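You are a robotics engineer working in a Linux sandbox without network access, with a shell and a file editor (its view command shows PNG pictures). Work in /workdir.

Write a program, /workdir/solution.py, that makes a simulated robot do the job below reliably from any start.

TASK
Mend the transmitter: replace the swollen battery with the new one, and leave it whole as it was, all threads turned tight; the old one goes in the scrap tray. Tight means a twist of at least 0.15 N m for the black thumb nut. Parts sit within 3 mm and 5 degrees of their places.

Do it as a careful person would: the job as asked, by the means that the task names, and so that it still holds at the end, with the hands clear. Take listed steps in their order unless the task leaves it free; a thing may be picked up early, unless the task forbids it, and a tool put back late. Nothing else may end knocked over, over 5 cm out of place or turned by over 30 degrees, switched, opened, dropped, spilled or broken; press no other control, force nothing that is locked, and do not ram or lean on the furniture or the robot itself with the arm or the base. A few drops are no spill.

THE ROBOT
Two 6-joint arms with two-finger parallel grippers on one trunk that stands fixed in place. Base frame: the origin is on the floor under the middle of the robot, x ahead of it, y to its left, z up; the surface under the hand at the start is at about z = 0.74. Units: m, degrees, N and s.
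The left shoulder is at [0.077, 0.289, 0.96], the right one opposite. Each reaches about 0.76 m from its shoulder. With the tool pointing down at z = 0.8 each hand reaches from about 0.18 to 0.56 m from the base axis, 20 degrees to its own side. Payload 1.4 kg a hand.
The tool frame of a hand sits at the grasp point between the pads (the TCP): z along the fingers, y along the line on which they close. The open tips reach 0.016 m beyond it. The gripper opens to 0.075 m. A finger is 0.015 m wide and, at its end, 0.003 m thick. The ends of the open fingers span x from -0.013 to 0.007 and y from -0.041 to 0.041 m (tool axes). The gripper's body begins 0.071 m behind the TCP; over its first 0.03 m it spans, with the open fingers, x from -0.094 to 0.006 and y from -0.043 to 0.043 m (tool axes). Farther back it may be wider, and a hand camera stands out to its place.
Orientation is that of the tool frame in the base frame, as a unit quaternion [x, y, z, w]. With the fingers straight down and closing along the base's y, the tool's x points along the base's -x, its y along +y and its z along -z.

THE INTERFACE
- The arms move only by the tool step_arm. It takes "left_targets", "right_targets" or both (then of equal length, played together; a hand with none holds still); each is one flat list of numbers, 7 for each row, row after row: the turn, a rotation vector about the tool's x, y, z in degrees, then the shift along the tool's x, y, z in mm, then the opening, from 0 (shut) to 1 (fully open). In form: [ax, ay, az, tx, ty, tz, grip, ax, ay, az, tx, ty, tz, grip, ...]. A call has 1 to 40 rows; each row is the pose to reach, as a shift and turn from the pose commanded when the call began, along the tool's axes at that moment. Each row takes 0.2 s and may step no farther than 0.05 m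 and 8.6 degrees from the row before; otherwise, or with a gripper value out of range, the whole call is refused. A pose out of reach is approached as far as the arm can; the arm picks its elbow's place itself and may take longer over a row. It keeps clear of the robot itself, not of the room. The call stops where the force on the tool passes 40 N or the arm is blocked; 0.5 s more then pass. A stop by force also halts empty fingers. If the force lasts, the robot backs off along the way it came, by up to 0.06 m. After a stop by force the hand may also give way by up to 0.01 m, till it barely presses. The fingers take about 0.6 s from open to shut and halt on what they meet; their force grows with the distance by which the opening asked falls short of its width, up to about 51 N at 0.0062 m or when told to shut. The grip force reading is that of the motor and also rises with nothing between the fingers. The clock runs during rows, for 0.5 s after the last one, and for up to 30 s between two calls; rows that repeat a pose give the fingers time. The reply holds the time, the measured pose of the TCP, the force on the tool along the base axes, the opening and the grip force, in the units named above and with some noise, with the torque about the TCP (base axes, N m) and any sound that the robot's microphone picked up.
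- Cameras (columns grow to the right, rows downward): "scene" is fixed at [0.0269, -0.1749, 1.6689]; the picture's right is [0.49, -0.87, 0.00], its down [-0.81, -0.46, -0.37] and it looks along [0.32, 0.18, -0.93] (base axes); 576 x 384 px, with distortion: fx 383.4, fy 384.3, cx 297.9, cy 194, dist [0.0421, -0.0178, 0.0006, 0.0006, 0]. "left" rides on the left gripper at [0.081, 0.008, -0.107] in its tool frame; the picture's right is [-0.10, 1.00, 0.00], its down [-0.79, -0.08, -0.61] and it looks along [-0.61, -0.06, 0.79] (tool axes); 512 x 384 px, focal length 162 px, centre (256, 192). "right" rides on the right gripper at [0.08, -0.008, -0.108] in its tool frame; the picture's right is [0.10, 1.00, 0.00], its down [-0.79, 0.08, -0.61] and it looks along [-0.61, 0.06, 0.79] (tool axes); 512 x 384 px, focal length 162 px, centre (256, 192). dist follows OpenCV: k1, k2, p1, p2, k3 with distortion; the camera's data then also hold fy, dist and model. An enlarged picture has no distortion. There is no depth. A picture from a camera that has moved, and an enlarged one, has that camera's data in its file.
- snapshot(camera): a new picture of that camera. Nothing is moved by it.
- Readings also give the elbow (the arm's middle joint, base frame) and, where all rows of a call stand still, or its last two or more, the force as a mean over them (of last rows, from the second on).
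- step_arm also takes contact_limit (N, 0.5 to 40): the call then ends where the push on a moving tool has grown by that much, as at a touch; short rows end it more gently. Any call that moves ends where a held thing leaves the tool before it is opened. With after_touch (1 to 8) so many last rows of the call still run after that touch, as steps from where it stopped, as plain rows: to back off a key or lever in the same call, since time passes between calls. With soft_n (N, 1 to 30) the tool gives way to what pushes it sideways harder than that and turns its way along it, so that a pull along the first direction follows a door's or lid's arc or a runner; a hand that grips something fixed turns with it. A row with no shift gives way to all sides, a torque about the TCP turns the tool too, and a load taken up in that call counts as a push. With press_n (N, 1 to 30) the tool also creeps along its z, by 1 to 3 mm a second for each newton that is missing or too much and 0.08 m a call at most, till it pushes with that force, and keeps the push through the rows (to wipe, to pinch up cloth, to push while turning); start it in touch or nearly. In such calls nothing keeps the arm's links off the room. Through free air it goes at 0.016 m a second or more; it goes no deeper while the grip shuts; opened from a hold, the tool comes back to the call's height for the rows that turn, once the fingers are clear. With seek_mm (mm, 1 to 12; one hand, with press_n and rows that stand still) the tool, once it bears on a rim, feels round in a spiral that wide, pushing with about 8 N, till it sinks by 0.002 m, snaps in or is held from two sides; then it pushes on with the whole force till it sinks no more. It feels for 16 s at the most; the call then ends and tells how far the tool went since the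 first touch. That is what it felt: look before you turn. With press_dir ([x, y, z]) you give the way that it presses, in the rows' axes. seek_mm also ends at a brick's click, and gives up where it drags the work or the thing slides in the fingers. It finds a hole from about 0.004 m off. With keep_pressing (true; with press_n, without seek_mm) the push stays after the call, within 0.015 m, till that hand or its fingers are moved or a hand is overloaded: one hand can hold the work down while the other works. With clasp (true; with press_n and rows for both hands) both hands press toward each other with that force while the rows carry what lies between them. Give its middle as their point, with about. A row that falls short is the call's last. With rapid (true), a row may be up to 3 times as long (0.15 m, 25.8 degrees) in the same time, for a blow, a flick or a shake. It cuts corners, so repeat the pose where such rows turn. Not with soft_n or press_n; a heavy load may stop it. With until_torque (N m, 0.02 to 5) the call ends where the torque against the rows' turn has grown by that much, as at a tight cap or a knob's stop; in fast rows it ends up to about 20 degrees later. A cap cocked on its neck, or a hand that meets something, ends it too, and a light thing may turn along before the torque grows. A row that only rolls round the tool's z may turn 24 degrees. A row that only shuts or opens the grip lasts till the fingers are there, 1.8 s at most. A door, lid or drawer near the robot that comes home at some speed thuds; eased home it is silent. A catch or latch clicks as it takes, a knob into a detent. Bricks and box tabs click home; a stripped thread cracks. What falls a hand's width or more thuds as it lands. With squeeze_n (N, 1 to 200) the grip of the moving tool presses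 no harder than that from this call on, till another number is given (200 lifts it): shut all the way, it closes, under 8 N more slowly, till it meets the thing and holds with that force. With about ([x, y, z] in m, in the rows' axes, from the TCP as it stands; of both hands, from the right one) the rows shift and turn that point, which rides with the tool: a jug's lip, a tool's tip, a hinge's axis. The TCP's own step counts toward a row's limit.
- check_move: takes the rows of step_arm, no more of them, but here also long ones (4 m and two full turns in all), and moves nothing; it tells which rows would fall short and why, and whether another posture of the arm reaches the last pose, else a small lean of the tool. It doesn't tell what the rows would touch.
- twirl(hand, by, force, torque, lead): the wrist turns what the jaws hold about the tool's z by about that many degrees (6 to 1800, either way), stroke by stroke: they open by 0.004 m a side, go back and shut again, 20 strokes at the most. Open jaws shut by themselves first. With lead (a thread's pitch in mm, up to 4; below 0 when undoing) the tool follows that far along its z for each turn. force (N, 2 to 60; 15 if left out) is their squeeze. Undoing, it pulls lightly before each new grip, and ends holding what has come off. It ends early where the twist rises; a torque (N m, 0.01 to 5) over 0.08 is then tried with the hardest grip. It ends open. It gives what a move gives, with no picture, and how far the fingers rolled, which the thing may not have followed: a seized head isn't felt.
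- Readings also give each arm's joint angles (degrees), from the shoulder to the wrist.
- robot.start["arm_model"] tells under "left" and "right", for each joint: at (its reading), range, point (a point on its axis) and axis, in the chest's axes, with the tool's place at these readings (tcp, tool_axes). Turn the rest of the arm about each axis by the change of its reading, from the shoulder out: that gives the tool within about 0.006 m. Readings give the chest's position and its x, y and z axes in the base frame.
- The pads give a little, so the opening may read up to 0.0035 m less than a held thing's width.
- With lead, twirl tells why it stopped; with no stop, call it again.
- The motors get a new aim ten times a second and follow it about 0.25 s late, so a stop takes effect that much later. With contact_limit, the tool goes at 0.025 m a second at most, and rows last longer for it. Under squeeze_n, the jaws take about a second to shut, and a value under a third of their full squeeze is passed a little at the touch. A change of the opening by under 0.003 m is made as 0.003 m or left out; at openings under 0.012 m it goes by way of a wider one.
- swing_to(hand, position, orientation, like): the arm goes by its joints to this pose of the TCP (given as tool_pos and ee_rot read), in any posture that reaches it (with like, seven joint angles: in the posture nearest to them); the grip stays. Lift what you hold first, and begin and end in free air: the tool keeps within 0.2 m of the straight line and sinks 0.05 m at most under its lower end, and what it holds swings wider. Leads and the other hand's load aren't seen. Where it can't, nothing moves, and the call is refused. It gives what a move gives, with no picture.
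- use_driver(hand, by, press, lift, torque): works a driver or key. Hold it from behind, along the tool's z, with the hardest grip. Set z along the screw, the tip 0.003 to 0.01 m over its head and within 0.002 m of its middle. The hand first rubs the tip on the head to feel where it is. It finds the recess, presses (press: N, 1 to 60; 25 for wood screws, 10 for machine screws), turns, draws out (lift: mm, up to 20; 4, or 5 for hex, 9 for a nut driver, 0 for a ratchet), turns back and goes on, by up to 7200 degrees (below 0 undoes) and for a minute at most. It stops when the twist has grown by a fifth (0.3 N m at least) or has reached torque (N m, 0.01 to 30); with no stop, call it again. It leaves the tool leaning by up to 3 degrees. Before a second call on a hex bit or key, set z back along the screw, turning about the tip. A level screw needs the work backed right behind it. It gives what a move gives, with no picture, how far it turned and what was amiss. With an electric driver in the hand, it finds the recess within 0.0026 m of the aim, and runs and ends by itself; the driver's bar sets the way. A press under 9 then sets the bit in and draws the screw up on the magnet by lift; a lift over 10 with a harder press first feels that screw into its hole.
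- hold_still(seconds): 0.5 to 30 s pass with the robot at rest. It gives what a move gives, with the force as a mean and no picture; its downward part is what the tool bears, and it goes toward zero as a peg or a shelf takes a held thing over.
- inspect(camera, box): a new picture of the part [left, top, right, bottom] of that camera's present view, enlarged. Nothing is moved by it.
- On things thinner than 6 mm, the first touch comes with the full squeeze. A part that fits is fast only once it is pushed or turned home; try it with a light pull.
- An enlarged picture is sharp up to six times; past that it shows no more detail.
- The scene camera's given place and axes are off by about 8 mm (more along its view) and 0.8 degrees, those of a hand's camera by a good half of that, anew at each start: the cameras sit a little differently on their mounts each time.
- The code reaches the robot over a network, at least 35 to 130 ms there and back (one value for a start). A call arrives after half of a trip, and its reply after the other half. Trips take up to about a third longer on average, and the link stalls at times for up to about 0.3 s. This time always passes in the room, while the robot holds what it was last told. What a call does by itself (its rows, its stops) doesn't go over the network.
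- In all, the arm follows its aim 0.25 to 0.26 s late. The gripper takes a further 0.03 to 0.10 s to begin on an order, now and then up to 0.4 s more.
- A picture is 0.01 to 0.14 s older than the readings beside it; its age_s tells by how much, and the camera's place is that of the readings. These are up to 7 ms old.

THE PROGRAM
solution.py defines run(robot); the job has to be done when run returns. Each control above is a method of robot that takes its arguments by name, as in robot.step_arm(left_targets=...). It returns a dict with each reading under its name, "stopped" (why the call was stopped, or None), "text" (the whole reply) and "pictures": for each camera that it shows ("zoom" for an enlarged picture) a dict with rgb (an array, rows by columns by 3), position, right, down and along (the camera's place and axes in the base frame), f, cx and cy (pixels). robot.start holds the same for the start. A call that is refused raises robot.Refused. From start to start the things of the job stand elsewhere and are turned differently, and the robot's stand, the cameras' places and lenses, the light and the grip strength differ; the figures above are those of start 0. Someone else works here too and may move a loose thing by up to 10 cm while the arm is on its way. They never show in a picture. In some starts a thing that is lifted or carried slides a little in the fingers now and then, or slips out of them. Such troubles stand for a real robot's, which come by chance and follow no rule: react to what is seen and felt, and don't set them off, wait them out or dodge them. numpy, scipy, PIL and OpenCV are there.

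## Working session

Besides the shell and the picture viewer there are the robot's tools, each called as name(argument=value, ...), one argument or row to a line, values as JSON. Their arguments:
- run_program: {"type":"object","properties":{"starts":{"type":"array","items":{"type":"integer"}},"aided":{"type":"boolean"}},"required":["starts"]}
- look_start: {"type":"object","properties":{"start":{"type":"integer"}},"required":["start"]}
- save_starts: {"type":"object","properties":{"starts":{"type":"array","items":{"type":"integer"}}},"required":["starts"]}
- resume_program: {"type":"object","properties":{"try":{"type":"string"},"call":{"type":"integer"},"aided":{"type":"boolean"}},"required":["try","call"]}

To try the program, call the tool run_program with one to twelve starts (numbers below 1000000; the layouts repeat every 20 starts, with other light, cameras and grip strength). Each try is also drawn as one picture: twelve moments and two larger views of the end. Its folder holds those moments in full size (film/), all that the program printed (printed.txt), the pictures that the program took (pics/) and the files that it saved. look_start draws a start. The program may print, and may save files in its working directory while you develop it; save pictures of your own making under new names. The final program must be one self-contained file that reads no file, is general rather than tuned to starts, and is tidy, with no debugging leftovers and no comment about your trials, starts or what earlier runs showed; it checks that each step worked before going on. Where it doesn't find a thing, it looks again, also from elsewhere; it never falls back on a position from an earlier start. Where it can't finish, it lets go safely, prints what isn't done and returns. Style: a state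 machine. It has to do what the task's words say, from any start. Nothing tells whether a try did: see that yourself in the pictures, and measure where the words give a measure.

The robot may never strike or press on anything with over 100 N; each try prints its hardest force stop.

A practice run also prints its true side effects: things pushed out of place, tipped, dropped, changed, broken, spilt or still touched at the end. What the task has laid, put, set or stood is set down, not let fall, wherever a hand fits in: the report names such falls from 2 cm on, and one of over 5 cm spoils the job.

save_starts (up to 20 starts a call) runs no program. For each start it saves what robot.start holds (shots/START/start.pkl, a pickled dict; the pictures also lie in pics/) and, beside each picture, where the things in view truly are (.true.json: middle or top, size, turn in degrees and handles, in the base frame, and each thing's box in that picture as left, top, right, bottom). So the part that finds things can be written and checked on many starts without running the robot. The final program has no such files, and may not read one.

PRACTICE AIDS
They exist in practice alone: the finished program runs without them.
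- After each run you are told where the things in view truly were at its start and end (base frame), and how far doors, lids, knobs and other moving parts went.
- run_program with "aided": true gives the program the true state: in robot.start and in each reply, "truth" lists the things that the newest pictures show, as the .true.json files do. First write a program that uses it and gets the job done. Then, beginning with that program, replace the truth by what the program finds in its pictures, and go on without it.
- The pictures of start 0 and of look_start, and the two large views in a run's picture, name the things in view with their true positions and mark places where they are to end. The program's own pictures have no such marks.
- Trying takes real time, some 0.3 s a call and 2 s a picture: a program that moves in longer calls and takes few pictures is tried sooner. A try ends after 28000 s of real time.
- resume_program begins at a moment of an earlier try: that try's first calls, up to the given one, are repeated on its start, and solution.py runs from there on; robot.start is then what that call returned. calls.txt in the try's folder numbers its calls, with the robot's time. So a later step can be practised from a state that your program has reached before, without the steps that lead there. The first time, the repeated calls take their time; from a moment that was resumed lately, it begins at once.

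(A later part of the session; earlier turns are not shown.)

View /workdir/m.png

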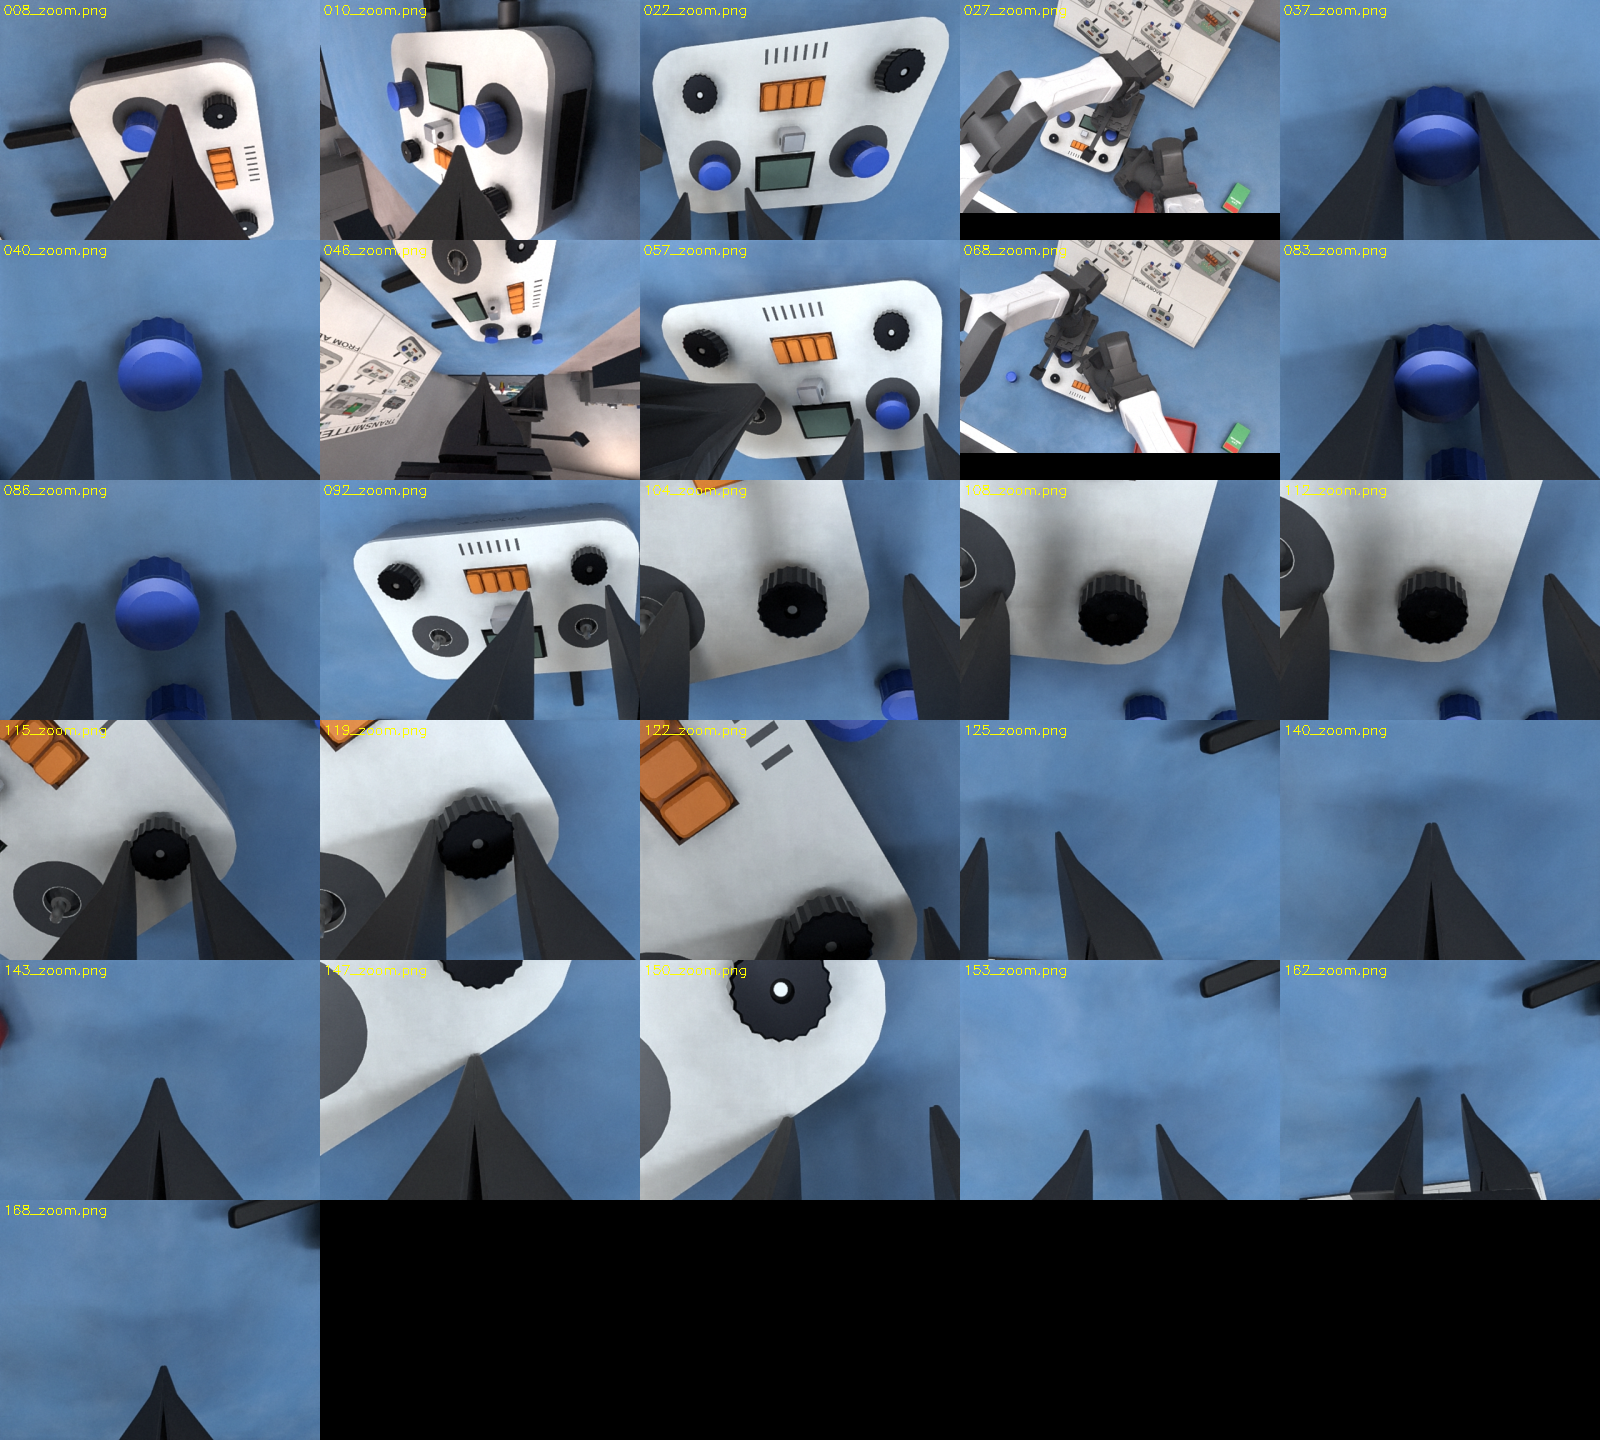

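```bash
cd /workdir && wc -l dev/*.py && cat build.sh
```

```text
  141 dev/arm.py
   39 dev/ba.py
   70 dev/base.py
   12 dev/dbg.py
   50 dev/e1.py
   17 dev/e2.py
   17 dev/e3.py
   32 dev/e4.py
   38 dev/e5.py
   41 dev/e6.py
   12 dev/parts.py
   12 dev/t1.py
   35 dev/t2.py
   12 dev/t3.py
   10 dev/t4.py
   45 dev/t5.py
   18 dev/t6.py
   42 dev/t7.py
  208 dev/vis.py
  851 total
#!/bin/bash
# usage: build.sh file1 file2 ... (in dev/) -> solution.py
cd /workdir/dev; cat "$@" | grep -v -E '^from (base|vis|arm|parts|ba|job|job2) import' > ../solution.py
```

```bash
cd /workdir && cat dev/base.py dev/arm.py
```

```text
import numpy as np, cv2, pickle, time
from scipy.spatial.transform import Rotation as Rot

def pose(R=None, p=(0, 0, 0)):
    T = np.eye(4)
    if R is not None:
        T[:3, :3] = R
    T[:3, 3] = p
    return T

def inv(T):
    return pose(T[:3, :3].T, -T[:3, :3].T @ T[:3, 3])

def turn(v):
    return cv2.Rodrigues(np.radians(np.asarray(v, float)))[0]

def turn_of(R):
    return Rot.from_matrix(R[:3, :3]).as_rotvec(degrees=True)

def flat(x, y, z, yaw=0.0):
    return pose(turn([0, 0, yaw]), (x, y, z))

def yaw_of(T):
    return np.degrees(np.arctan2(T[1, 0], T[0, 0]))

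def apply(T, P):
    return np.asarray(P, float) @ T[:3, :3].T + T[:3, 3]

def wrap(a):
    return (a + 180.0) % 360.0 - 180.0

DOWN = pose(turn([0, 180, 0]))
JOINTS = [0, 1, 3, 4, 5, 6]

class Chain:
    def __init__(self, start, side):
        m = start['arm_model'][side]
        chest = pose(np.array(start['chest axes']).T, 1000 * np.array(start['chest position']))
        self.at = np.array(m['at'])[JOINTS]
        self.limits = np.array(m['range'])[JOINTS]
        self.points = apply(chest, 1000 * np.array(m['point'])[JOINTS])
        axes = np.array(m['axis'])[JOINTS] @ chest[:3, :3].T
        self.axes = axes / np.linalg.norm(axes, axis=1)[:, None]
        self.tool = chest @ pose(Rot.from_matrix(np.array(m['tool_axes']).T).as_matrix(), 1000 * np.array(m['tcp']))

    def frames(self, q):
        T, points, axes = np.eye(4), [], []
        for a, p, d in zip(self.axes, self.points, q - self.at):
            points.append(apply(T, p)); axes.append(T[:3, :3] @ a)
            R = turn(a * d)
            T = T @ pose(R, p - R @ p)
        return T @ self.tool, np.array(points), np.array(axes)

    def fk(self, q):
        return self.frames(q)[0]

    def jac(self, q):
        T, points, axes = self.frames(q)
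        return T, np.vstack([np.cross(axes, T[:3, 3] - points).T * np.pi / 180, axes.T])

    def ik(self, goal, q):
        q = np.array(q, float)
        for _ in range(40):
            T, J = self.jac(q)
            e = np.r_[goal[:3, 3] - T[:3, 3], turn_of(goal[:3, :3] @ T[:3, :3].T)]
            if np.abs(e).max() < 0.003:
                return q
            d = np.linalg.solve(J.T @ J + 1e-4 * np.eye(6), J.T @ e)
            q += d * min(1.0, 25.0 / np.abs(d).max())
        return None
from vis import *
LOG=[]
TABLE = 740.0
OPEN = 75.0
STIFFNESS = np.array([80, 80, 80, 10, 10, 10])
SLACK = np.array([0.28, 0.62, 0.52, 0.45, 0.40, 0.45])

def fingers(width):
    s = Shape()
    for g in (-1, 1):
        line = np.array([[-26.4, 0.2, -12], [-6.7, 0.2, 16], [6.5, 0.2, 16], [6.5, 2.75, 16], [6.5, 7.65, -11.5], [6.5, 17.4, -35]])
        line[:, 1] = g * (width / 2 + line[:, 1])
        s.edge(line[::-g], -LIGHT, 1.5, closed=False)
    return s

def hand_solids(width):
    solids = [prism(box(-44, 0, 104, 130), -200, -66)]
    for g in (-1, 1):
        for levels in (((17, -7.5, 3.6), (-11.5, -28, 8.5)), ((-11.5, -28, 8.5), (-70, -85, 34))):
            solids.append(solid([(x, g * (width / 2 + y), z) for z, back, thick in levels for x in (back, 7.3) for y in (-0.6, thick)]))
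    return solids

class Arm:
    def __init__(self, robot, side):
        self.robot, self.side = robot, side
        self.chain = Chain(robot.start, side)
        self.lean, self.lift = np.eye(3), 0.0
        self.grip = OPEN
        self.note(robot.start)
        self.aim = self.q.copy()
        self.mount = inv(self.read) @ View(robot.start['pictures'][side]).told

    def note(self, reply):
        self.reply = reply
        self.read = pose(Rot.from_quat(reply[self.side + '_ee_rot']).as_matrix(), 1000 * np.array(reply[self.side + '_tool_pos']))
        q = np.array(reply[self.side + '_joint angles'])[JOINTS]
        exact = self.chain.ik(self.read, q)
        self.q = exact if exact is not None and np.abs(exact - q).max() < 1.5 else q
        self.width = 1000 * reply[self.side + '_grip_width']
        self.force = np.array(reply[self.side + '_ft_force'])

    def error_at(self, p):
        d = p - self.chain.points[0]
        R = turn([0, 0, np.degrees(np.arctan2(d[1], d[0]))])
        return R @ self.lean @ R.T

    @property
    def tool(self):
        p = self.read[:3, 3]
        return pose(self.error_at(p) @ self.read[:3, :3], p + (0, 0, self.lift))

    @property
    def eye(self):
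        return self.tool @ self.mount

    def joints_for(self, T, q=None):
        p = T[:3, 3] - (0, 0, self.lift)
        return self.chain.ik(pose(self.error_at(p).T @ T[:3, :3], p), self.q if q is None else q)

    def level(self, seen, height=TABLE):
        """Correct lean and height from a thing, seen at this pose by the camera, that lies level."""
        up = (self.eye @ seen)[:3, 2]
        p = self.read[:3, 3]
        fix = turn(np.degrees(np.cross(up, [0, 0, 1])))
        d = p - self.chain.points[0]
        R = turn([0, 0, np.degrees(np.arctan2(d[1], d[0]))])
        self.lean = R.T @ fix @ R @ self.lean
        self.lift += height - (self.eye @ seen)[2, 3]

    def send(self, route, **options):
        aims, last = [], self.aim
        for q in route:
            D = inv(self.chain.fk(last)) @ self.chain.fk(q)
            n = int(max(np.linalg.norm(turn_of(D)) / 8.0, np.linalg.norm(D[:3, 3]) / 45)) + 1
            aims += [last + (q - last) * (k + 1) / n for k in range(n)]
            last = q
        while aims:
            base, rows, last = inv(self.chain.fk(self.aim)), [], np.eye(4)
            for q in aims[:40]:
                D = base @ self.chain.fk(q)
                rows += [*turn_of(D), *D[:3, 3], self.grip / OPEN]
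            self.aim, aims = aims[:40][-1], aims[40:]
            self.note(self.robot.step_arm(**{self.side + '_targets': [float(x) for x in rows]}, **options))
            LOG.append(dict(kind='go',side=self.side,aim=self.aim.copy(),q=self.q.copy(),read=self.read,tool=self.tool,F=self.force,M=self.reply[self.side+'_wrist_torque'],w=self.width,t=self.reply['time_s'],stopped=self.reply['stopped']))
            if self.reply['stopped']:
                self.aim = self.q.copy()
                return False
        return True

    def move(self, goal, step=30.0, push=(0, 0, 0), **options):
        start = self.tool
        v, d = turn_of(goal @ inv(start)), goal[:3, 3] - start[:3, 3]
        n = int(max(1, np.ceil(np.linalg.norm(v) / 6.5), np.ceil(np.linalg.norm(d) / step)))
        q, slack, aims = self.q, self.aim - self.q, []
        for k in np.arange(1, n + 1) / n:
            nxt = self.joints_for(pose(turn(v * k) @ start[:3, :3], start[:3, 3] + d * k), q)
            slack = np.where(np.abs(nxt - q) > 0.04, np.sign(nxt - q) * SLACK * (0.7 + 0.3 * np.minimum(1, np.abs(nxt - q))), slack.clip(-SLACK,SLACK) * 0.7)
            q = nxt
            aims.append(q + slack + self.strain(q, push))
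        ok = self.send(aims, **options)
        return ok

    def strain(self, q, push):
        J = self.chain.jac(q)[1]
        torque = J[:3].T @ push[:3] * 0.18 / np.pi + (J[3:].T @ push[3:] if len(push) > 3 else 0)
        return np.degrees(torque / STIFFNESS)

    def settle(self, goal, within=0.7, tries=5):
        for _ in range(tries):
            d, v = self.miss(goal)
            if np.linalg.norm(d[:2]) < within and abs(d[2]) < 1.5 * within and np.linalg.norm(v) < within + 0.3:
                return True
            self.move(goal)
        return False

    def miss(self, goal):
        return goal[:3, 3] - self.tool[:3, 3], turn_of(goal @ inv(self.tool))

    def jaws(self, width, **options):
        self.grip = width
        self.send([self.aim], **options)

    def picture(self, points=None, margin=8):
        if points is None:
            return View(self.robot.snapshot(camera=self.side)['pictures'][self.side])
        P = apply(inv(self.eye), points)
        uv = P[:, :2] / np.maximum(P[:, 2:], 20) * 161.7 + (256, 192)
        lo, hi = uv.min(0) - margin, uv.max(0) + margin
        half = min(256, max((hi[0] - lo[0]) / 2, (hi[1] - lo[1]) * 2 / 3, 44)) * np.array([1, 0.75])
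        mid = ((lo + hi) / 2).clip(half, (512, 384) - half)
        pic = self.robot.inspect(camera=self.side, box=[int(round(x)) for x in (*(mid - half), *(mid + half))])['pictures']['zoom']
        LOG.append(dict(kind='pic',side=self.side,pic=pic,read=self.read,tool=self.tool,mount=self.mount,w=self.width,q=self.q.copy()))
        return View(pic)

    def calibrate(self):
        shape = fingers(self.width)
        view = self.picture(apply(self.tool, shape.P), 16)
        told = inv(self.mount)
        T, quality = fit(view, shape, told, reaches=(40, 30, 20, 14, 10, 7, 5, 3, 3), prior=(told, np.array([.05, .05, .05, 30, 30, 30])))
        self.mount = inv(T)
        return quality
```

```bash
cd /workdir && cat dev/vis.py dev/parts.py dev/dbg.py dev/e6.py
```

```text
from base import *
from scipy.spatial import ConvexHull

class View:
    def __init__(self, pic):
        self.rgb = pic['rgb']
        self.f = np.array([pic['f'], pic.get('fy', pic['f'])])
        self.c = np.array([pic['cx'], pic['cy']]) - 0.5
        R = Rot.from_matrix(np.array([pic['right'], pic['down'], pic['along']]).T).as_matrix()
        self.told = pose(R, 1000 * np.array(pic['position']))
        self.size = np.array(self.rgb.shape[1::-1])
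        self.blurs = {}

    def smooth(self, sigma):
        if sigma not in self.blurs:
            self.blurs[sigma] = cv2.GaussianBlur(self.rgb.astype(np.float32), (0, 0), sigma)
        return self.blurs[sigma]

    def project(self, P):
        return P[..., :2] / np.maximum(P[..., 2:], 1.0) * self.f + self.c

    def rays(self, uv):
        d = (np.asarray(uv, float) - self.c) / self.f
        return np.concatenate([d, np.ones_like(d[..., :1])], -1)

def sample(image, uv):
    uv = uv.astype(np.float32)
    return cv2.remap(image, uv[..., 0], uv[..., 1], cv2.INTER_LINEAR, borderMode=cv2.BORDER_REPLICATE)

def box(x, y, w, h, r=0.0, n=5):
    if not r:
        return np.array([[-w, -h], [w, -h], [w, h], [-w, h]]) / 2 + (x, y)
    out = []
    for k, (sx, sy) in enumerate([(1, 1), (-1, 1), (-1, -1), (1, -1)]):
        a = np.radians(90 * k + np.linspace(0, 90, n + 1))
        out += list(np.c_[x + sx * (w / 2 - r) + r * np.cos(a), y + sy * (h / 2 - r) + r * np.sin(a)])
    return np.array(out)

def disc(x, y, r, n=24):
    a = np.arange(n) * 2 * np.pi / n
    return np.c_[x + r * np.cos(a), y + r * np.sin(a)]

def at_height(outline, z):
    return np.c_[outline, np.full(len(outline), z)]

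def solid(points):
    return np.unique(ConvexHull(points).equations.round(4), axis=0)

def prism(outline, z0, z1):
    return solid(np.vstack([at_height(outline, z0), at_height(outline, z1)]))

def hidden(planes, eye, P):
    """Whether the convex solid lies between the eye and each point."""
    start, slope = P @ planes[:, :3].T + planes[:, 3] + 0.15, (eye - P) @ planes[:, :3].T
    with np.errstate(divide='ignore', invalid='ignore'):
        t = -start / slope
    enter = np.where(slope < 0, t, 0.0).max(1).clip(0)
    leave = np.where(slope > 0, t, 1.0).min(1).clip(None, 1)
    return enter < leave

COUNTS={}
class Shape:
    def __init__(self):
        self.P, self.T, self.W = np.zeros((3, 0, 3))
        self.solids = []
        self.tag=[]

    def edge(self, line, contrast, step=3.0, closed=True, tag=''):
        ends = np.roll(line, -1, 0)
        for j,(a, b) in enumerate(zip(line, ends) if closed else zip(line[:-1], ends)):
            length = np.linalg.norm(b - a)
            n = COUNTS.setdefault((tag,j),max(1, int(round(length / step)))) if tag else max(1, int(round(length / step)))
            self.P = np.vstack([self.P, a + (b - a) * (np.arange(n)[:, None] + 0.5) / n])
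            self.T = np.vstack([self.T, np.tile((b - a) / length, (n, 1))])
            self.W = np.vstack([self.W, np.tile(contrast, (n, 1))])
            self.tag+=[tag]*n
        return self

    def loop(self, outline, z, contrast, step=3.0, tag=''):
        return self.edge(at_height(outline, z), contrast, step, tag=tag)

    def silhouette(self, points, eye, contrast, step=1.5):
        ahead = points.mean(0) - eye
        right = np.cross(ahead, [0.01, 0.02, 1.0])
        rays = (points - eye) @ np.array([right, np.cross(right, ahead), ahead]).T
        return self.edge(points[ConvexHull(rays[:, :2] / rays[:, 2:]).vertices], contrast, step)

    def block(self, outline, z0, z1):
        self.solids.append(prism(outline, z0, z1))
        return self

LIGHT = np.array([1, 1, 1]) / 3.0
WHITE = np.array([0.7, 0.3, 0.0])
BLUE = np.array([-0.5, -0.5, 1.0])
ORANGE = np.array([1.0, 0.0, -1.0])
GREEN = np.array([-0.5, 1.0, -0.5])

def outline_in(view, shape, T, covers=()):
    """Visible edge points: their indices, pixels and inward normals."""
    P = apply(T, shape.P)
    uv = view.project(P)
    ok = (P[:, 2] > 20) & (uv > 3).all(1) & (uv < view.size - 4).all(1)
    for solids, S in [(shape.solids, T)] + list(covers):
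        back = inv(S)
        for planes in solids:
            i = np.flatnonzero(ok)
            ok[i] = ~hidden(planes, back[:3, 3], apply(back, P[i]))
    along = view.project(P + 0.1 * shape.T @ T[:3, :3].T) - uv
    normal = np.c_[along[:, 1], -along[:, 0]] / (np.linalg.norm(along, axis=1)[:, None] + 1e-9)
    i = np.flatnonzero(ok)
    return i, uv[i], normal[i]

def match(view, uv, normal, W, reach):
    """Offset along each normal to the nearest good edge, and its strength."""
    step = 0.5 if reach <= 8 else 1.0
    s = np.arange(-reach - 2 * step, reach + 2.01 * step, step)
    colours = sample(view.smooth(0.7 if reach <= 8 else 1.2), uv[:, None] + s[None, :, None] * normal[:, None])
    level = np.einsum('nsc,nc->ns', colours, W)
    rise = (level[:, 2:] - level[:, :-2]) / (2 * step)
    a, b, c = rise[:, :-2], rise[:, 1:-1], rise[:, 2:]
    s = s[2:-2]
    merit = np.where((b >= a) & (b > c) & (b > 0), np.sqrt(b.clip(0)) * np.exp(-0.5 * (s / (0.7 * reach)) ** 2), 0)
    k = merit.argmax(1); n = np.arange(len(k))
    a, b, c = a[n, k], b[n, k], c[n, k]
    offset = s[k] + step * 0.5 * (a - c) / np.minimum(a - 2 * b + c, -1e-6)
    return offset.clip(-reach, reach), np.where(merit[n, k] > 0, b, 0)

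def fit(view, shape, T, covers=(), reaches=(14, 10, 7, 5, 3, 3), prior=None):
    T = T.copy()
    for reach in reaches:
        i, uv, normal = outline_in(view, shape, T, covers)
        if len(i) < 8:
            return T, 0.0
        offset, strength = match(view, uv, normal, shape.W[i], reach)
        found = uv + offset[:, None] * normal
        trust = (strength / 5).clip(0, 1) ** 2
        for _ in range(5):
            P = apply(T, shape.P[i])
            e = ((found - view.project(P)) * normal).sum(1)
            g = np.c_[normal * view.f, -(normal * view.f * P[:, :2]).sum(1) / P[:, 2]] / P[:, 2:] @ T[:3, :3]
            J = np.c_[g, np.cross(shape.P[i], g) * np.pi / 180]
            w = trust / (1 + (e / (0.25 * reach)) ** 2) ** 2
            H, b = J.T @ (J * w[:, None]) + 1e-3 * np.eye(6), J.T @ (w * e)
            if prior is not None:
                D = inv(T) @ prior[0]
                H, b = H + np.diag(prior[1]), b + prior[1] * np.r_[D[:3, 3], turn_of(D)]
            d = np.linalg.solve(H, b)
            T = T @ pose(turn(d[3:]), d[:3])
    return T, float(np.mean(trust * (np.abs(e) < 1.2)))

def coarse(view, shape, T, span, yaws=(0,), covers=(), keep=1):
    """Best places of the shape within span (mm) of T in its own plane, for each turn in yaws."""
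    centre = apply(T, shape.P.mean(0))
    scale = view.f[0] / centre[2]
    radius = np.linalg.norm(shape.P - shape.P.mean(0), axis=1).mean()
    step = max(1.0, min(3.0, radius / 8), 1.5/scale)
    sigma = round(max(1.0, 0.6 * step * scale), 1)
    image = view.smooth(sigma)
    gx, gy = cv2.Sobel(image, -1, 1, 0) * sigma / 8, cv2.Sobel(image, -1, 0, 1) * sigma / 8
    s = np.arange(-np.ceil(span / step), np.ceil(span / step) + 1) * step
    shifts = np.array([(x, y, 0) for x in s for y in s if np.hypot(x, y) <= span + step])
    found = []
    for yaw in yaws:
        S = T @ flat(0, 0, 0, yaw)
        i, uv, normal = outline_in(view, shape, S)
        if len(i) < 8:
            continue
        pick = np.linspace(0, len(i) - 1, min(len(i), 160)).astype(int)
        i, normal = i[pick], normal[pick]
        uv = view.project(apply(S, shape.P[i])[None] + (shifts @ S[:3, :3].T)[:, None])
        rise = np.einsum('snc,nc->sn', sample(gx, uv) * normal[:, :1] + sample(gy, uv) * normal[:, 1:], shape.W[i])
        rise[((uv < 0) | (uv > view.size)).any(2)] = 0
        score = np.tanh(rise / 12).mean(1)
        k = score.argmax()
        found.append((score[k], S @ pose(None, shifts[k])))
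    return [S for _, S in sorted(found, key=lambda f: -f[0])[:keep]]

def locate(view, shape, guess, covers=(), span=0, yaws=(0,), prior=None):
    best = (guess, 0.0)
    starts = coarse(view, shape, guess, span, yaws, covers, 3) if span else [guess]
    for attempt in range(2):
        for start in starts:
            T, quality = fit(view, shape, start, covers, (20, 14, 10, 7, 5, 3, 3) if span else (14, 10, 7, 5, 3, 3), None if prior is None else (start, prior))
            if quality > best[1]:
                best = (T, quality)
            if quality > 0.8:
                return best
        starts = coarse(view, shape, best[0], 10, (-3, 0, 3), covers, 2)
    return best

def draw(view, items, covers=(), scale=1):
    im=cv2.resize(view.rgb[...,::-1].copy(),None,fx=scale,fy=scale,interpolation=cv2.INTER_CUBIC)
    for k,(shape,T) in enumerate(items):
        i,uv,n=outline_in(view,shape,T,covers)
        if not len(i): continue
        off,st=match(view,uv,n,shape.W[i],3)
        for p,o,s in zip(uv,off,st):
            cv2.circle(im,tuple(int(x) for x in ((p+0.5)*scale-0.5)*16),16,(0,255,0) if abs(o)<1.2 and s>3 else (0,0,255),-1,cv2.LINE_AA,4)
    return im

def topdown(view,T,z,x0,x1,y0,y1,res=4):
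    X,Y=np.meshgrid(np.arange(x0,x1,1/res),np.arange(y1,y0,-1/res))
    im=sample(view.rgb,view.project(apply(T,np.dstack([X,Y,0*X+z]))))[...,::-1].copy()
    for x in range(int(np.ceil(x0/10))*10,x1,10):
        cv2.line(im,(int((x-x0)*res),0),(int((x-x0)*res),6),(0,255,255),1); cv2.putText(im,str(x),(int((x-x0)*res)-8,16),0,0.33,(0,255,255),1)
        for y in range(int(np.ceil(y0/10))*10,y1,10): cv2.circle(im,(int((x-x0)*res),int((y1-y)*res)),1,(0,255,255) if x and y else (255,0,255),-1)
    for y in range(int(np.ceil(y0/10))*10,y1,10): cv2.putText(im,str(y),(0,int((y1-y)*res)+3),0,0.33,(0,255,255),1)
    return im
from vis import *
STICKS = [(-58, 16), (58, 16)]
STUDS = [(-62, -40), (62, -40)]

def plate_shape():
    s = Shape().loop(box(0, 0, 190, 130, 23.8, 4), 39, WHITE, 4)
    s.loop(box(0, 27.9, 47.8, 33.8), 39, -LIGHT).loop(box(0, -32, 43.2, 18.3), 39, -np.array([0, 0.3, 0.7]))
    for x in range(-18, 19, 6):
        s.loop(box(x, -55, 1.85, 7.9), 39, -LIGHT, 4)
    for x, y in STICKS:
        s.loop(disc(x, y, 21.9), 39, -LIGHT)
    return s.block(box(0, -2.5, 15, 14), 39, 57)
np.set_printoptions(precision=2,suppress=True,linewidth=200)
def tell(a,tag):
    r=a.reply
    print(tag,'t',r['time_s'],'p',a.tool[:3,3].round(1),round(wrap(yaw_of(a.tool)+180),1),'F',a.force,'M',r[a.side+'_wrist_torque'],'w',round(a.width,1),'gf',r[a.side+'_grip_force'],'sl',(a.aim-a.q).round(1),[l for l in r['text'].split('\n') if not l.startswith(('left_','right_','chest','time','left joints','right joints','stops so'))])
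def truth(robot,names):
    for t in robot.snapshot(camera='scene').get('truth',[]):
        if any(n in t['name'] for n in names): print('   ',t['name'],t.get('centre'),t.get('yaw'),t.get('tilt'),t.get('size'))
def run(robot):
    try: run2(robot)
    finally:
        pickle.dump(dict(log=LOG,start={k:v for k,v in robot.start.items() if k!='pictures'}),open('log.pkl','wb'))
        print(' '*1500)
def run2(robot):
    a=Arm(robot,'left'); b=Arm(robot,'right'); print(a.calibrate(),b.calibrate())
    P={t['name']:t for t in robot.start['truth']}['white face plate']; S={k:flat(P['centre'][0]*1000,P['centre'][1]*1000,740,P['yaw']) for k in (a,b)}
    plate=plate_shape()
    def look(a,span=0):
        v=a.picture(apply(S[a],plate.P),10); T=inv(a.eye)@S[a]; cov=[(hand_solids(a.width),inv(a.mount))]
        T,q=locate(v,plate,T,cov,span,(-5,0,5))
        a.level(T); W=a.eye@T; new=flat(*W[:3,3],yaw_of(W)); print('look',round(q,2),(inv(S[a])@new)[:3,3],round(yaw_of(new),2)); S[a]=new
    def at(a,x,y,z,yaw=90,tilt=0,roll=0): return S[a]@flat(x,y,z,yaw)@pose(turn([0,-tilt,0]))@DOWN@pose(turn([0,0,roll]))
    def up(T,h): return pose(None,(0,0,h))@T
    def park(x,y,z,w):
        T=flat(x,y,740+z,0)@DOWN
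        a.move(up(T,70)); a.move(up(T,8)); a.move(up(T,-3)); tell(a,'park'); a.picture(apply(a.tool,[[-25,-25,0],[25,25,20]])); a.jaws(w); a.move(up(T,25)); a.picture(apply(T,[[-25,-25,0],[25,25,20]])); a.move(up(T,100))
    a.grip=38; b.grip=0
    a.move(at(a,0,20,130)); look(a,25); a.move(at(a,-58,20,130))
    b.move(at(b,150,-40,190,160,10)); look(b,35)
    for n,(x,y),hold in ((1,STICKS[1],lambda z:at(b,86,10,z,170,55,-90)@pose(None,(0,0,-16))),(0,STICKS[0],lambda z:at(b,20,-6,z,160,45)@pose(None,(-6.5,0,-16)))):
        print(b.joints_for(hold(39)))
        b.move(hold(100)); look(b,15); b.move(hold(55)); b.settle(hold(50),1.5); b.move(hold(39)); b.move(b.tool,push=(0,0,-6)); tell(b,'hold')
        a.move(at(a,x,y,100)); look(a,10); a.settle(at(a,x,y,75)); a.move(at(a,x,y,59)); a.settle(at(a,x,y,59)); tell(a,'at knob')
        robot.inspect(camera='scene',box=[150,60,450,260])
        a.jaws(0); g=a.tool
        for f in (5,7,8,9,10,12,14):
            a.move(g,push=(0,0,f)); tell(a,f'pull {f}')
            if a.tool[2,3]>g[2,3]+6: break
        a.move(at(a,x,y,100)); park(280+50*n,330,18,38)
        b.move(hold(100))
    b.move(at(b,250,-90,190,160,10))
    for n,(x,y) in enumerate(STUDS):
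        a.move(at(a,x,y,100)); look(a,10); a.settle(at(a,x,y,73)); a.move(at(a,x,y,57.5)); a.settle(at(a,x,y,57.5)); tell(a,'at nut')
        for k in range(3):
            a.note(robot.twirl(hand='left',by=-720,lead=-1.0,force=20)); a.aim=a.q.copy(); tell(a,'twirl'); truth(robot,['nut','housing'])
            a.picture(apply(a.tool,[[-30,-30,0],[30,30,20]]))
            if a.width<24: break
        a.grip=0
        a.move(up(a.tool,15)); a.move(at(a,x,y,100)); a.picture(apply(a.tool,[[-30,-30,0],[30,30,50]])); park(280+50*n,390,17.5,38)
    a.move(at(a,0,-2.5,110)); look(a,10); a.grip=30; a.settle(at(a,0,-2.5,75)); a.move(at(a,0,-2.5,58)); a.settle(at(a,0,-2.5,58)); look(a); tell(a,'at lug')
    a.jaws(0)
    for z in (63,70,80,110):
        a.move(at(a,0,-2.5,z)); tell(a,'lift')
    look(a,10)
```

```bash
cd /workdir && ls runs && ls runs/010_start8 runs/010_start8/pics | head -60 && cat runs/010_start8/printed.txt | cut -c1-420 | head -80
```

```text
002_start0
003_start0
004_start0
004_start8
005_start0
005_start1
005_start2
005_start3
005_start4
005_start5
006_start13
006_start8
007_start8
008_start8
009_start8
010_start8
runs/010_start8:
calls.txt
film
film.png
log.pkl
pics
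printed.txt
solution.py

runs/010_start8/pics:
000_left.json
000_left.png
000_right.json
000_right.png
000_scene.json
000_scene.png
001_zoom.json
001_zoom.png
002_zoom.json
002_zoom.png
004_zoom.json
004_zoom.png
008_zoom.json
008_zoom.png
010_zoom.json
010_zoom.png
022_zoom.json
022_zoom.png
027_zoom.json
027_zoom.png
037_zoom.json
037_zoom.png
040_zoom.json
040_zoom.png
046_zoom.json
046_zoom.png
057_zoom.json
057_zoom.png
068_zoom.json
068_zoom.png
083_zoom.json
083_zoom.png
086_zoom.json
086_zoom.png
092_zoom.json
092_zoom.png
103_scene.json
103_scene.png
104_zoom.json
104_zoom.png
107_scene.json
107_scene.png
108_zoom.json
108_zoom.png
111_scene.json
111_scene.png
112_zoom.json
112_zoom.png
115_zoom.json
115_zoom.png
0.9714285714285714 0.9111764758517416
look 0.97 [ 2.21 -1.6   0.  ] -81.21
look 0.96 [-6.66 -1.66  0.  ] -84.82
[  37.31   47.08  115.99  -32.24   49.16 -117.77]
look 0.84 [ 5.94 -8.24  0.  ] -82.11
hold t 18.1 p [416.5  67.9 790.4] 169.2 F [ 1.7  1.5 -1.7] M [0.06, -0.05, 0.04] w 0.0 gf 36.8 sl [-0.9  3.1  1.  -1.9 -1.1 -4.5] []
look 0.96 [-0.03 -2.89  0.  ] -81.15
at knob t 22.2 p [436.5 115.8 798.3] 8.8 F [ 1.2 -1.1 -0.8] M [-0.02, 0.02, 0.02] w 38.0 gf 0.2 sl [ 0.2  1.1 -0.5  0.5  0.  -0.2] []
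pull 5 t 24.3 p [434.9 115.6 796.3] 8.9 F [-2.8  2.9 -3.5] M [0.0, -0.02, -0.02] w 23.2 gf 54.6 sl [ 0.2 -1.  -0.9  1.  -0.3 -0.2] []
pull 7 t 25.1 p [435.  115.6 797.5] 8.8 F [-0.5  0.  -4. ] M [-0.01, 0.05, 0.0] w 23.2 gf 55.0 sl [ 0.3 -1.9 -1.1  1.3 -0.3 -0.2] []
pull 8 t 26.0 p [437.1 112.2 803.3] 9.1 F [ 1.2  0.1 -0.6] M [0.01, -0.02, -0.01] w 23.2 gf 55.0 sl [ 0.3 -1.  -1.   1.4  0.1  0.1] ['heard: pop']
park t 31.2 p [328.7 330.5 754.7] 0.1 F [-3.6 -0.6  2.2] M [0.01, 0.02, 0.02] w 23.2 gf 54.9 sl [-0.1  0.6 -0.6 -0.4 -0.3  0.3] []
[ 47.08  46.66  89.43  -0.73  66.08 -20.17]
look 0.93 [-2.68  2.37  0.  ] -82.53
hold t 47.7 p [395.7 138.4 812.6] 66.8 F [-2.3 -2.  -0.1] M [0.07, -0.01, 0.04] w 0.0 gf 36.3 sl [-0.1  2.5  3.1 -3.7 -0.4 -3.2] []
look 0.86 [2.14 6.67 0.  ] -81.17
at knob t 55.7 p [426.6 228.5 798.7] 8.7 F [ 2.8 -0.9  0.2] M [0.01, -0.02, 0.01] w 38.2 gf 0.0 sl [ 0.3 -0.7  0.7 -0.3  0.1  0.5] []
pull 5 t 57.5 p [424.5 228.2 798.6] 8.8 F [ 1.5 -1.6 -3.8] M [0.02, 0.02, 0.0] w 23.4 gf 55.4 sl [ 0.2 -1.5 -0.4  0.9 -0.3  0.2] []
pull 7 t 58.4 p [424.3 227.4 798.6] 8.8 F [-1.7  1.7 -3.9] M [0.11, 0.03, -0.02] w 23.4 gf 55.3 sl [ 0.2 -1.1 -1.4  1.3 -0.2  0.3] []
pull 8 t 59.2 p [424.5 227.7 799.3] 8.8 F [-2.   1.1 -6.3] M [0.18, -0.05, 0.01] w 23.4 gf 55.5 sl [ 0.1 -1.5 -1.2  1.2 -0.6  0.2] []
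pull 9 t 60.0 p [424.3 227.7 799.3] 8.8 F [ 1.1 -1.  -4.5] M [0.16, 0.04, -0.02] w 23.4 gf 54.7 sl [ 0.1 -1.7 -0.6  1.4 -0.4  0.1] []
pull 10 t 60.7 p [424.  228.2 799.5] 8.9 F [-0.1 -0.2 -4.5] M [0.14, -0.02, 0.0] w 23.4 gf 54.9 sl [ 0.1 -2.  -0.7  1.5 -1.  -0. ] []
pull 12 t 61.5 p [423.2 227.4 800.4] 8.7 F [ 1.9 -0.1 -6.2] M [0.21, -0.01, 0.0] w 23.4 gf 55.2 sl [ 0.1 -2.2 -1.1  2.  -1.2 -0.3] []
pull 14 t 62.3 p [424.5 229.7 804.2] 8.9 F [-2.8 -0.7 -6.4] M [0.28, -0.05, 0.05] w 23.4 gf 55.1 sl [ 0.  -2.5 -1.5  1.6 -1.4 -0.2] []
park t 67.0 p [277.7 330.3 756.5] 0.1 F [1.3 0.2 6.1] M [0.02, 0.03, -0.06] w 23.4 gf 54.7 sl [ 0.4  1.1  0.2 -0.9 -0.2  0.2] []
look 0.96 [-11.05   1.28   0.  ] -81.07
at nut t 81.2 p [368.4 235.5 796.1] 8.8 F [-0.1 -0.2 -0.1] M [0.0, 0.0, -0.01] w 38.4 gf 0.0 sl [-0.  -0.8 -0.2  0.1  0.   0.4] []
twirl t 143.9 p [373.3 238.  799. ] 86.8 F [ 0.6 -0.4  0. ] M [0.02, 0.0, 0.06] w 75.0 gf 0.0 sl [0. 0. 0. 0. 0. 0.] ['fingers rolled: -440.0', 'strokes: 3']
    transmitter housing [0.455, 0.182, 0.766] -84.0 0 [0.194, 0.205, 0.052]
    black thumb nut [0.371, 0.236, 0.787] -10.0 0 [0.023, 0.023, 0.014]
    black thumb nut [0.385, 0.112, 0.786] -84.0 0 [0.023, 0.023, 0.014]
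twirl t 217.3 p [374.2 237.1 797.2] 111.2 F [0.7 0.3 0.8] M [0.0, 0.02, -0.02] w 74.6 gf 0.0 sl [0. 0. 0. 0. 0. 0.] ['fingers rolled: -181.0', 'strokes: 3']
    transmitter housing [0.456, 0.182, 0.766] -84.0 0 [0.194, 0.205, 0.052]
    black thumb nut [0.372, 0.236, 0.787] 165.0 0 [0.023, 0.023, 0.014]
    black thumb nut [0.385, 0.113, 0.786] -84.0 0 [0.023, 0.023, 0.014]
twirl t 291.1 p [374.3 239.6 796.3] 113.3 F [0.4 0.1 0. ] M [0.01, 0.0, 0.01] w 75.0 gf 0.1 sl [0. 0. 0. 0. 0. 0.] ['fingers rolled: -161.0', 'strokes: 3']
    transmitter housing [0.456, 0.182, 0.766] -84.0 0 [0.194, 0.205, 0.052]
    black thumb nut [0.373, 0.236, 0.788] -31.0 0 [0.023, 0.023, 0.014]
    black thumb nut [0.385, 0.113, 0.786] -84.0 0 [0.023, 0.023, 0.014]
park t 300.4 p [290.1 403.6 801. ] -0.6 F [-0.1  0.3  5.6] M [-0.16, -0.04, 0.02] w 21.5 gf 54.9 sl [0. 0. 0. 0. 0. 0.] ['stopped in row 2 (left hand): the force on the tool passed its limit at 40 N (the readings are from after the stop); the commanded pose is now the measured one']
look 0.03 [ 15.49 -11.    -0.  ] -79.25
at nut t 315.1 p [380.6  94.5 796.1] 10.7 F [-0.5  0.6  0.4] M [0.01, 0.02, 0.0] w 38.5 gf 0.1 sl [-0.3  0.2 -0.9  0.7  0.5  0.3] []
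twirl t 319.2 p [381.   94.6 796.2] 10.8 F [-1.   1.2  0.2] M [0.0, 0.01, 0.01] w 0.0 gf 0.1 sl [0. 0. 0. 0. 0. 0.] ['fingers rolled: 0.0', 'strokes: 0', 'stopped: the jaws are shut, and hold nothing']
    transmitter housing [0.261, 0.297, 0.776] -157.0 8 [0.194, 0.205, 0.052]
    black thumb nut [0.285, 0.392, 0.801] -162.0 8 [0.023, 0.023, 0.014]
    black thumb nut [0.172, 0.344, 0.784] -157.0 8 [0.023, 0.023, 0.014]
park t 326.1 p [332.2 393.3 787.8] 0.3 F [-1.7 -1.  27. ] M [-0.01, 0.08, -0.06] w 0.0 gf 0.1 sl [ 0.2  5.8  2.  -6.3 -1.4 -0.6] []
look 0.03 [ 4.62 -4.91  0.  ] -77.14
look 0.04 [-7.04  7.48  0.  ] -73.79
at lug t 338.0 p [403.  157.5 798.8] 13.1 F [-1.4  0.9  0.5] M [0.0, -0.01, 0.02] w 30.0 gf 0.1 sl [ 0.2  0.4 -0.3  0.1 -0.3 -0.7] []
lift t 339.9 p [408.8 166.6 800.2] 16.9 F [ 2.2 -2.  -0.4] M [0.03, -0.03, 0.0] w 0.0 gf 42.1 sl [-0.  -1.   0.4 -0.3 -0.2 -0.1] []
lift t 340.7 p [406.7 167.  808.5] 16.3 F [-2.5  1.6 -0.2] M [-0.02, -0.08, 0.04] w 0.0 gf 42.9 sl [ 0.2 -0.8 -0.6  0.1  0.1 -0.6] []
lift t 341.5 p [408.1 166.7 818.1] 16.2 F [ 0.3  1.  -0.6] M [-0.01, 0.0, -0.01] w 0.0 gf 42.2 sl [ 0.2 -0.8 -0.7  0.5 -0.4 -0.4] []
lift t 342.5 p [407.8 166.4 848.1] 16.2 F [-1.6  0.8 -1.8] M [-0.01, -0.05, -0.03] w 0.0 gf 42.6 sl [ 0.1 -0.6 -1.   0.7 -0.3 -0.2] []
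look 0.03 [ 9.4  -6.97  0.  ] -78.66
                                                                                                                                                                                                                                                                                                                                                                                                                                    
```

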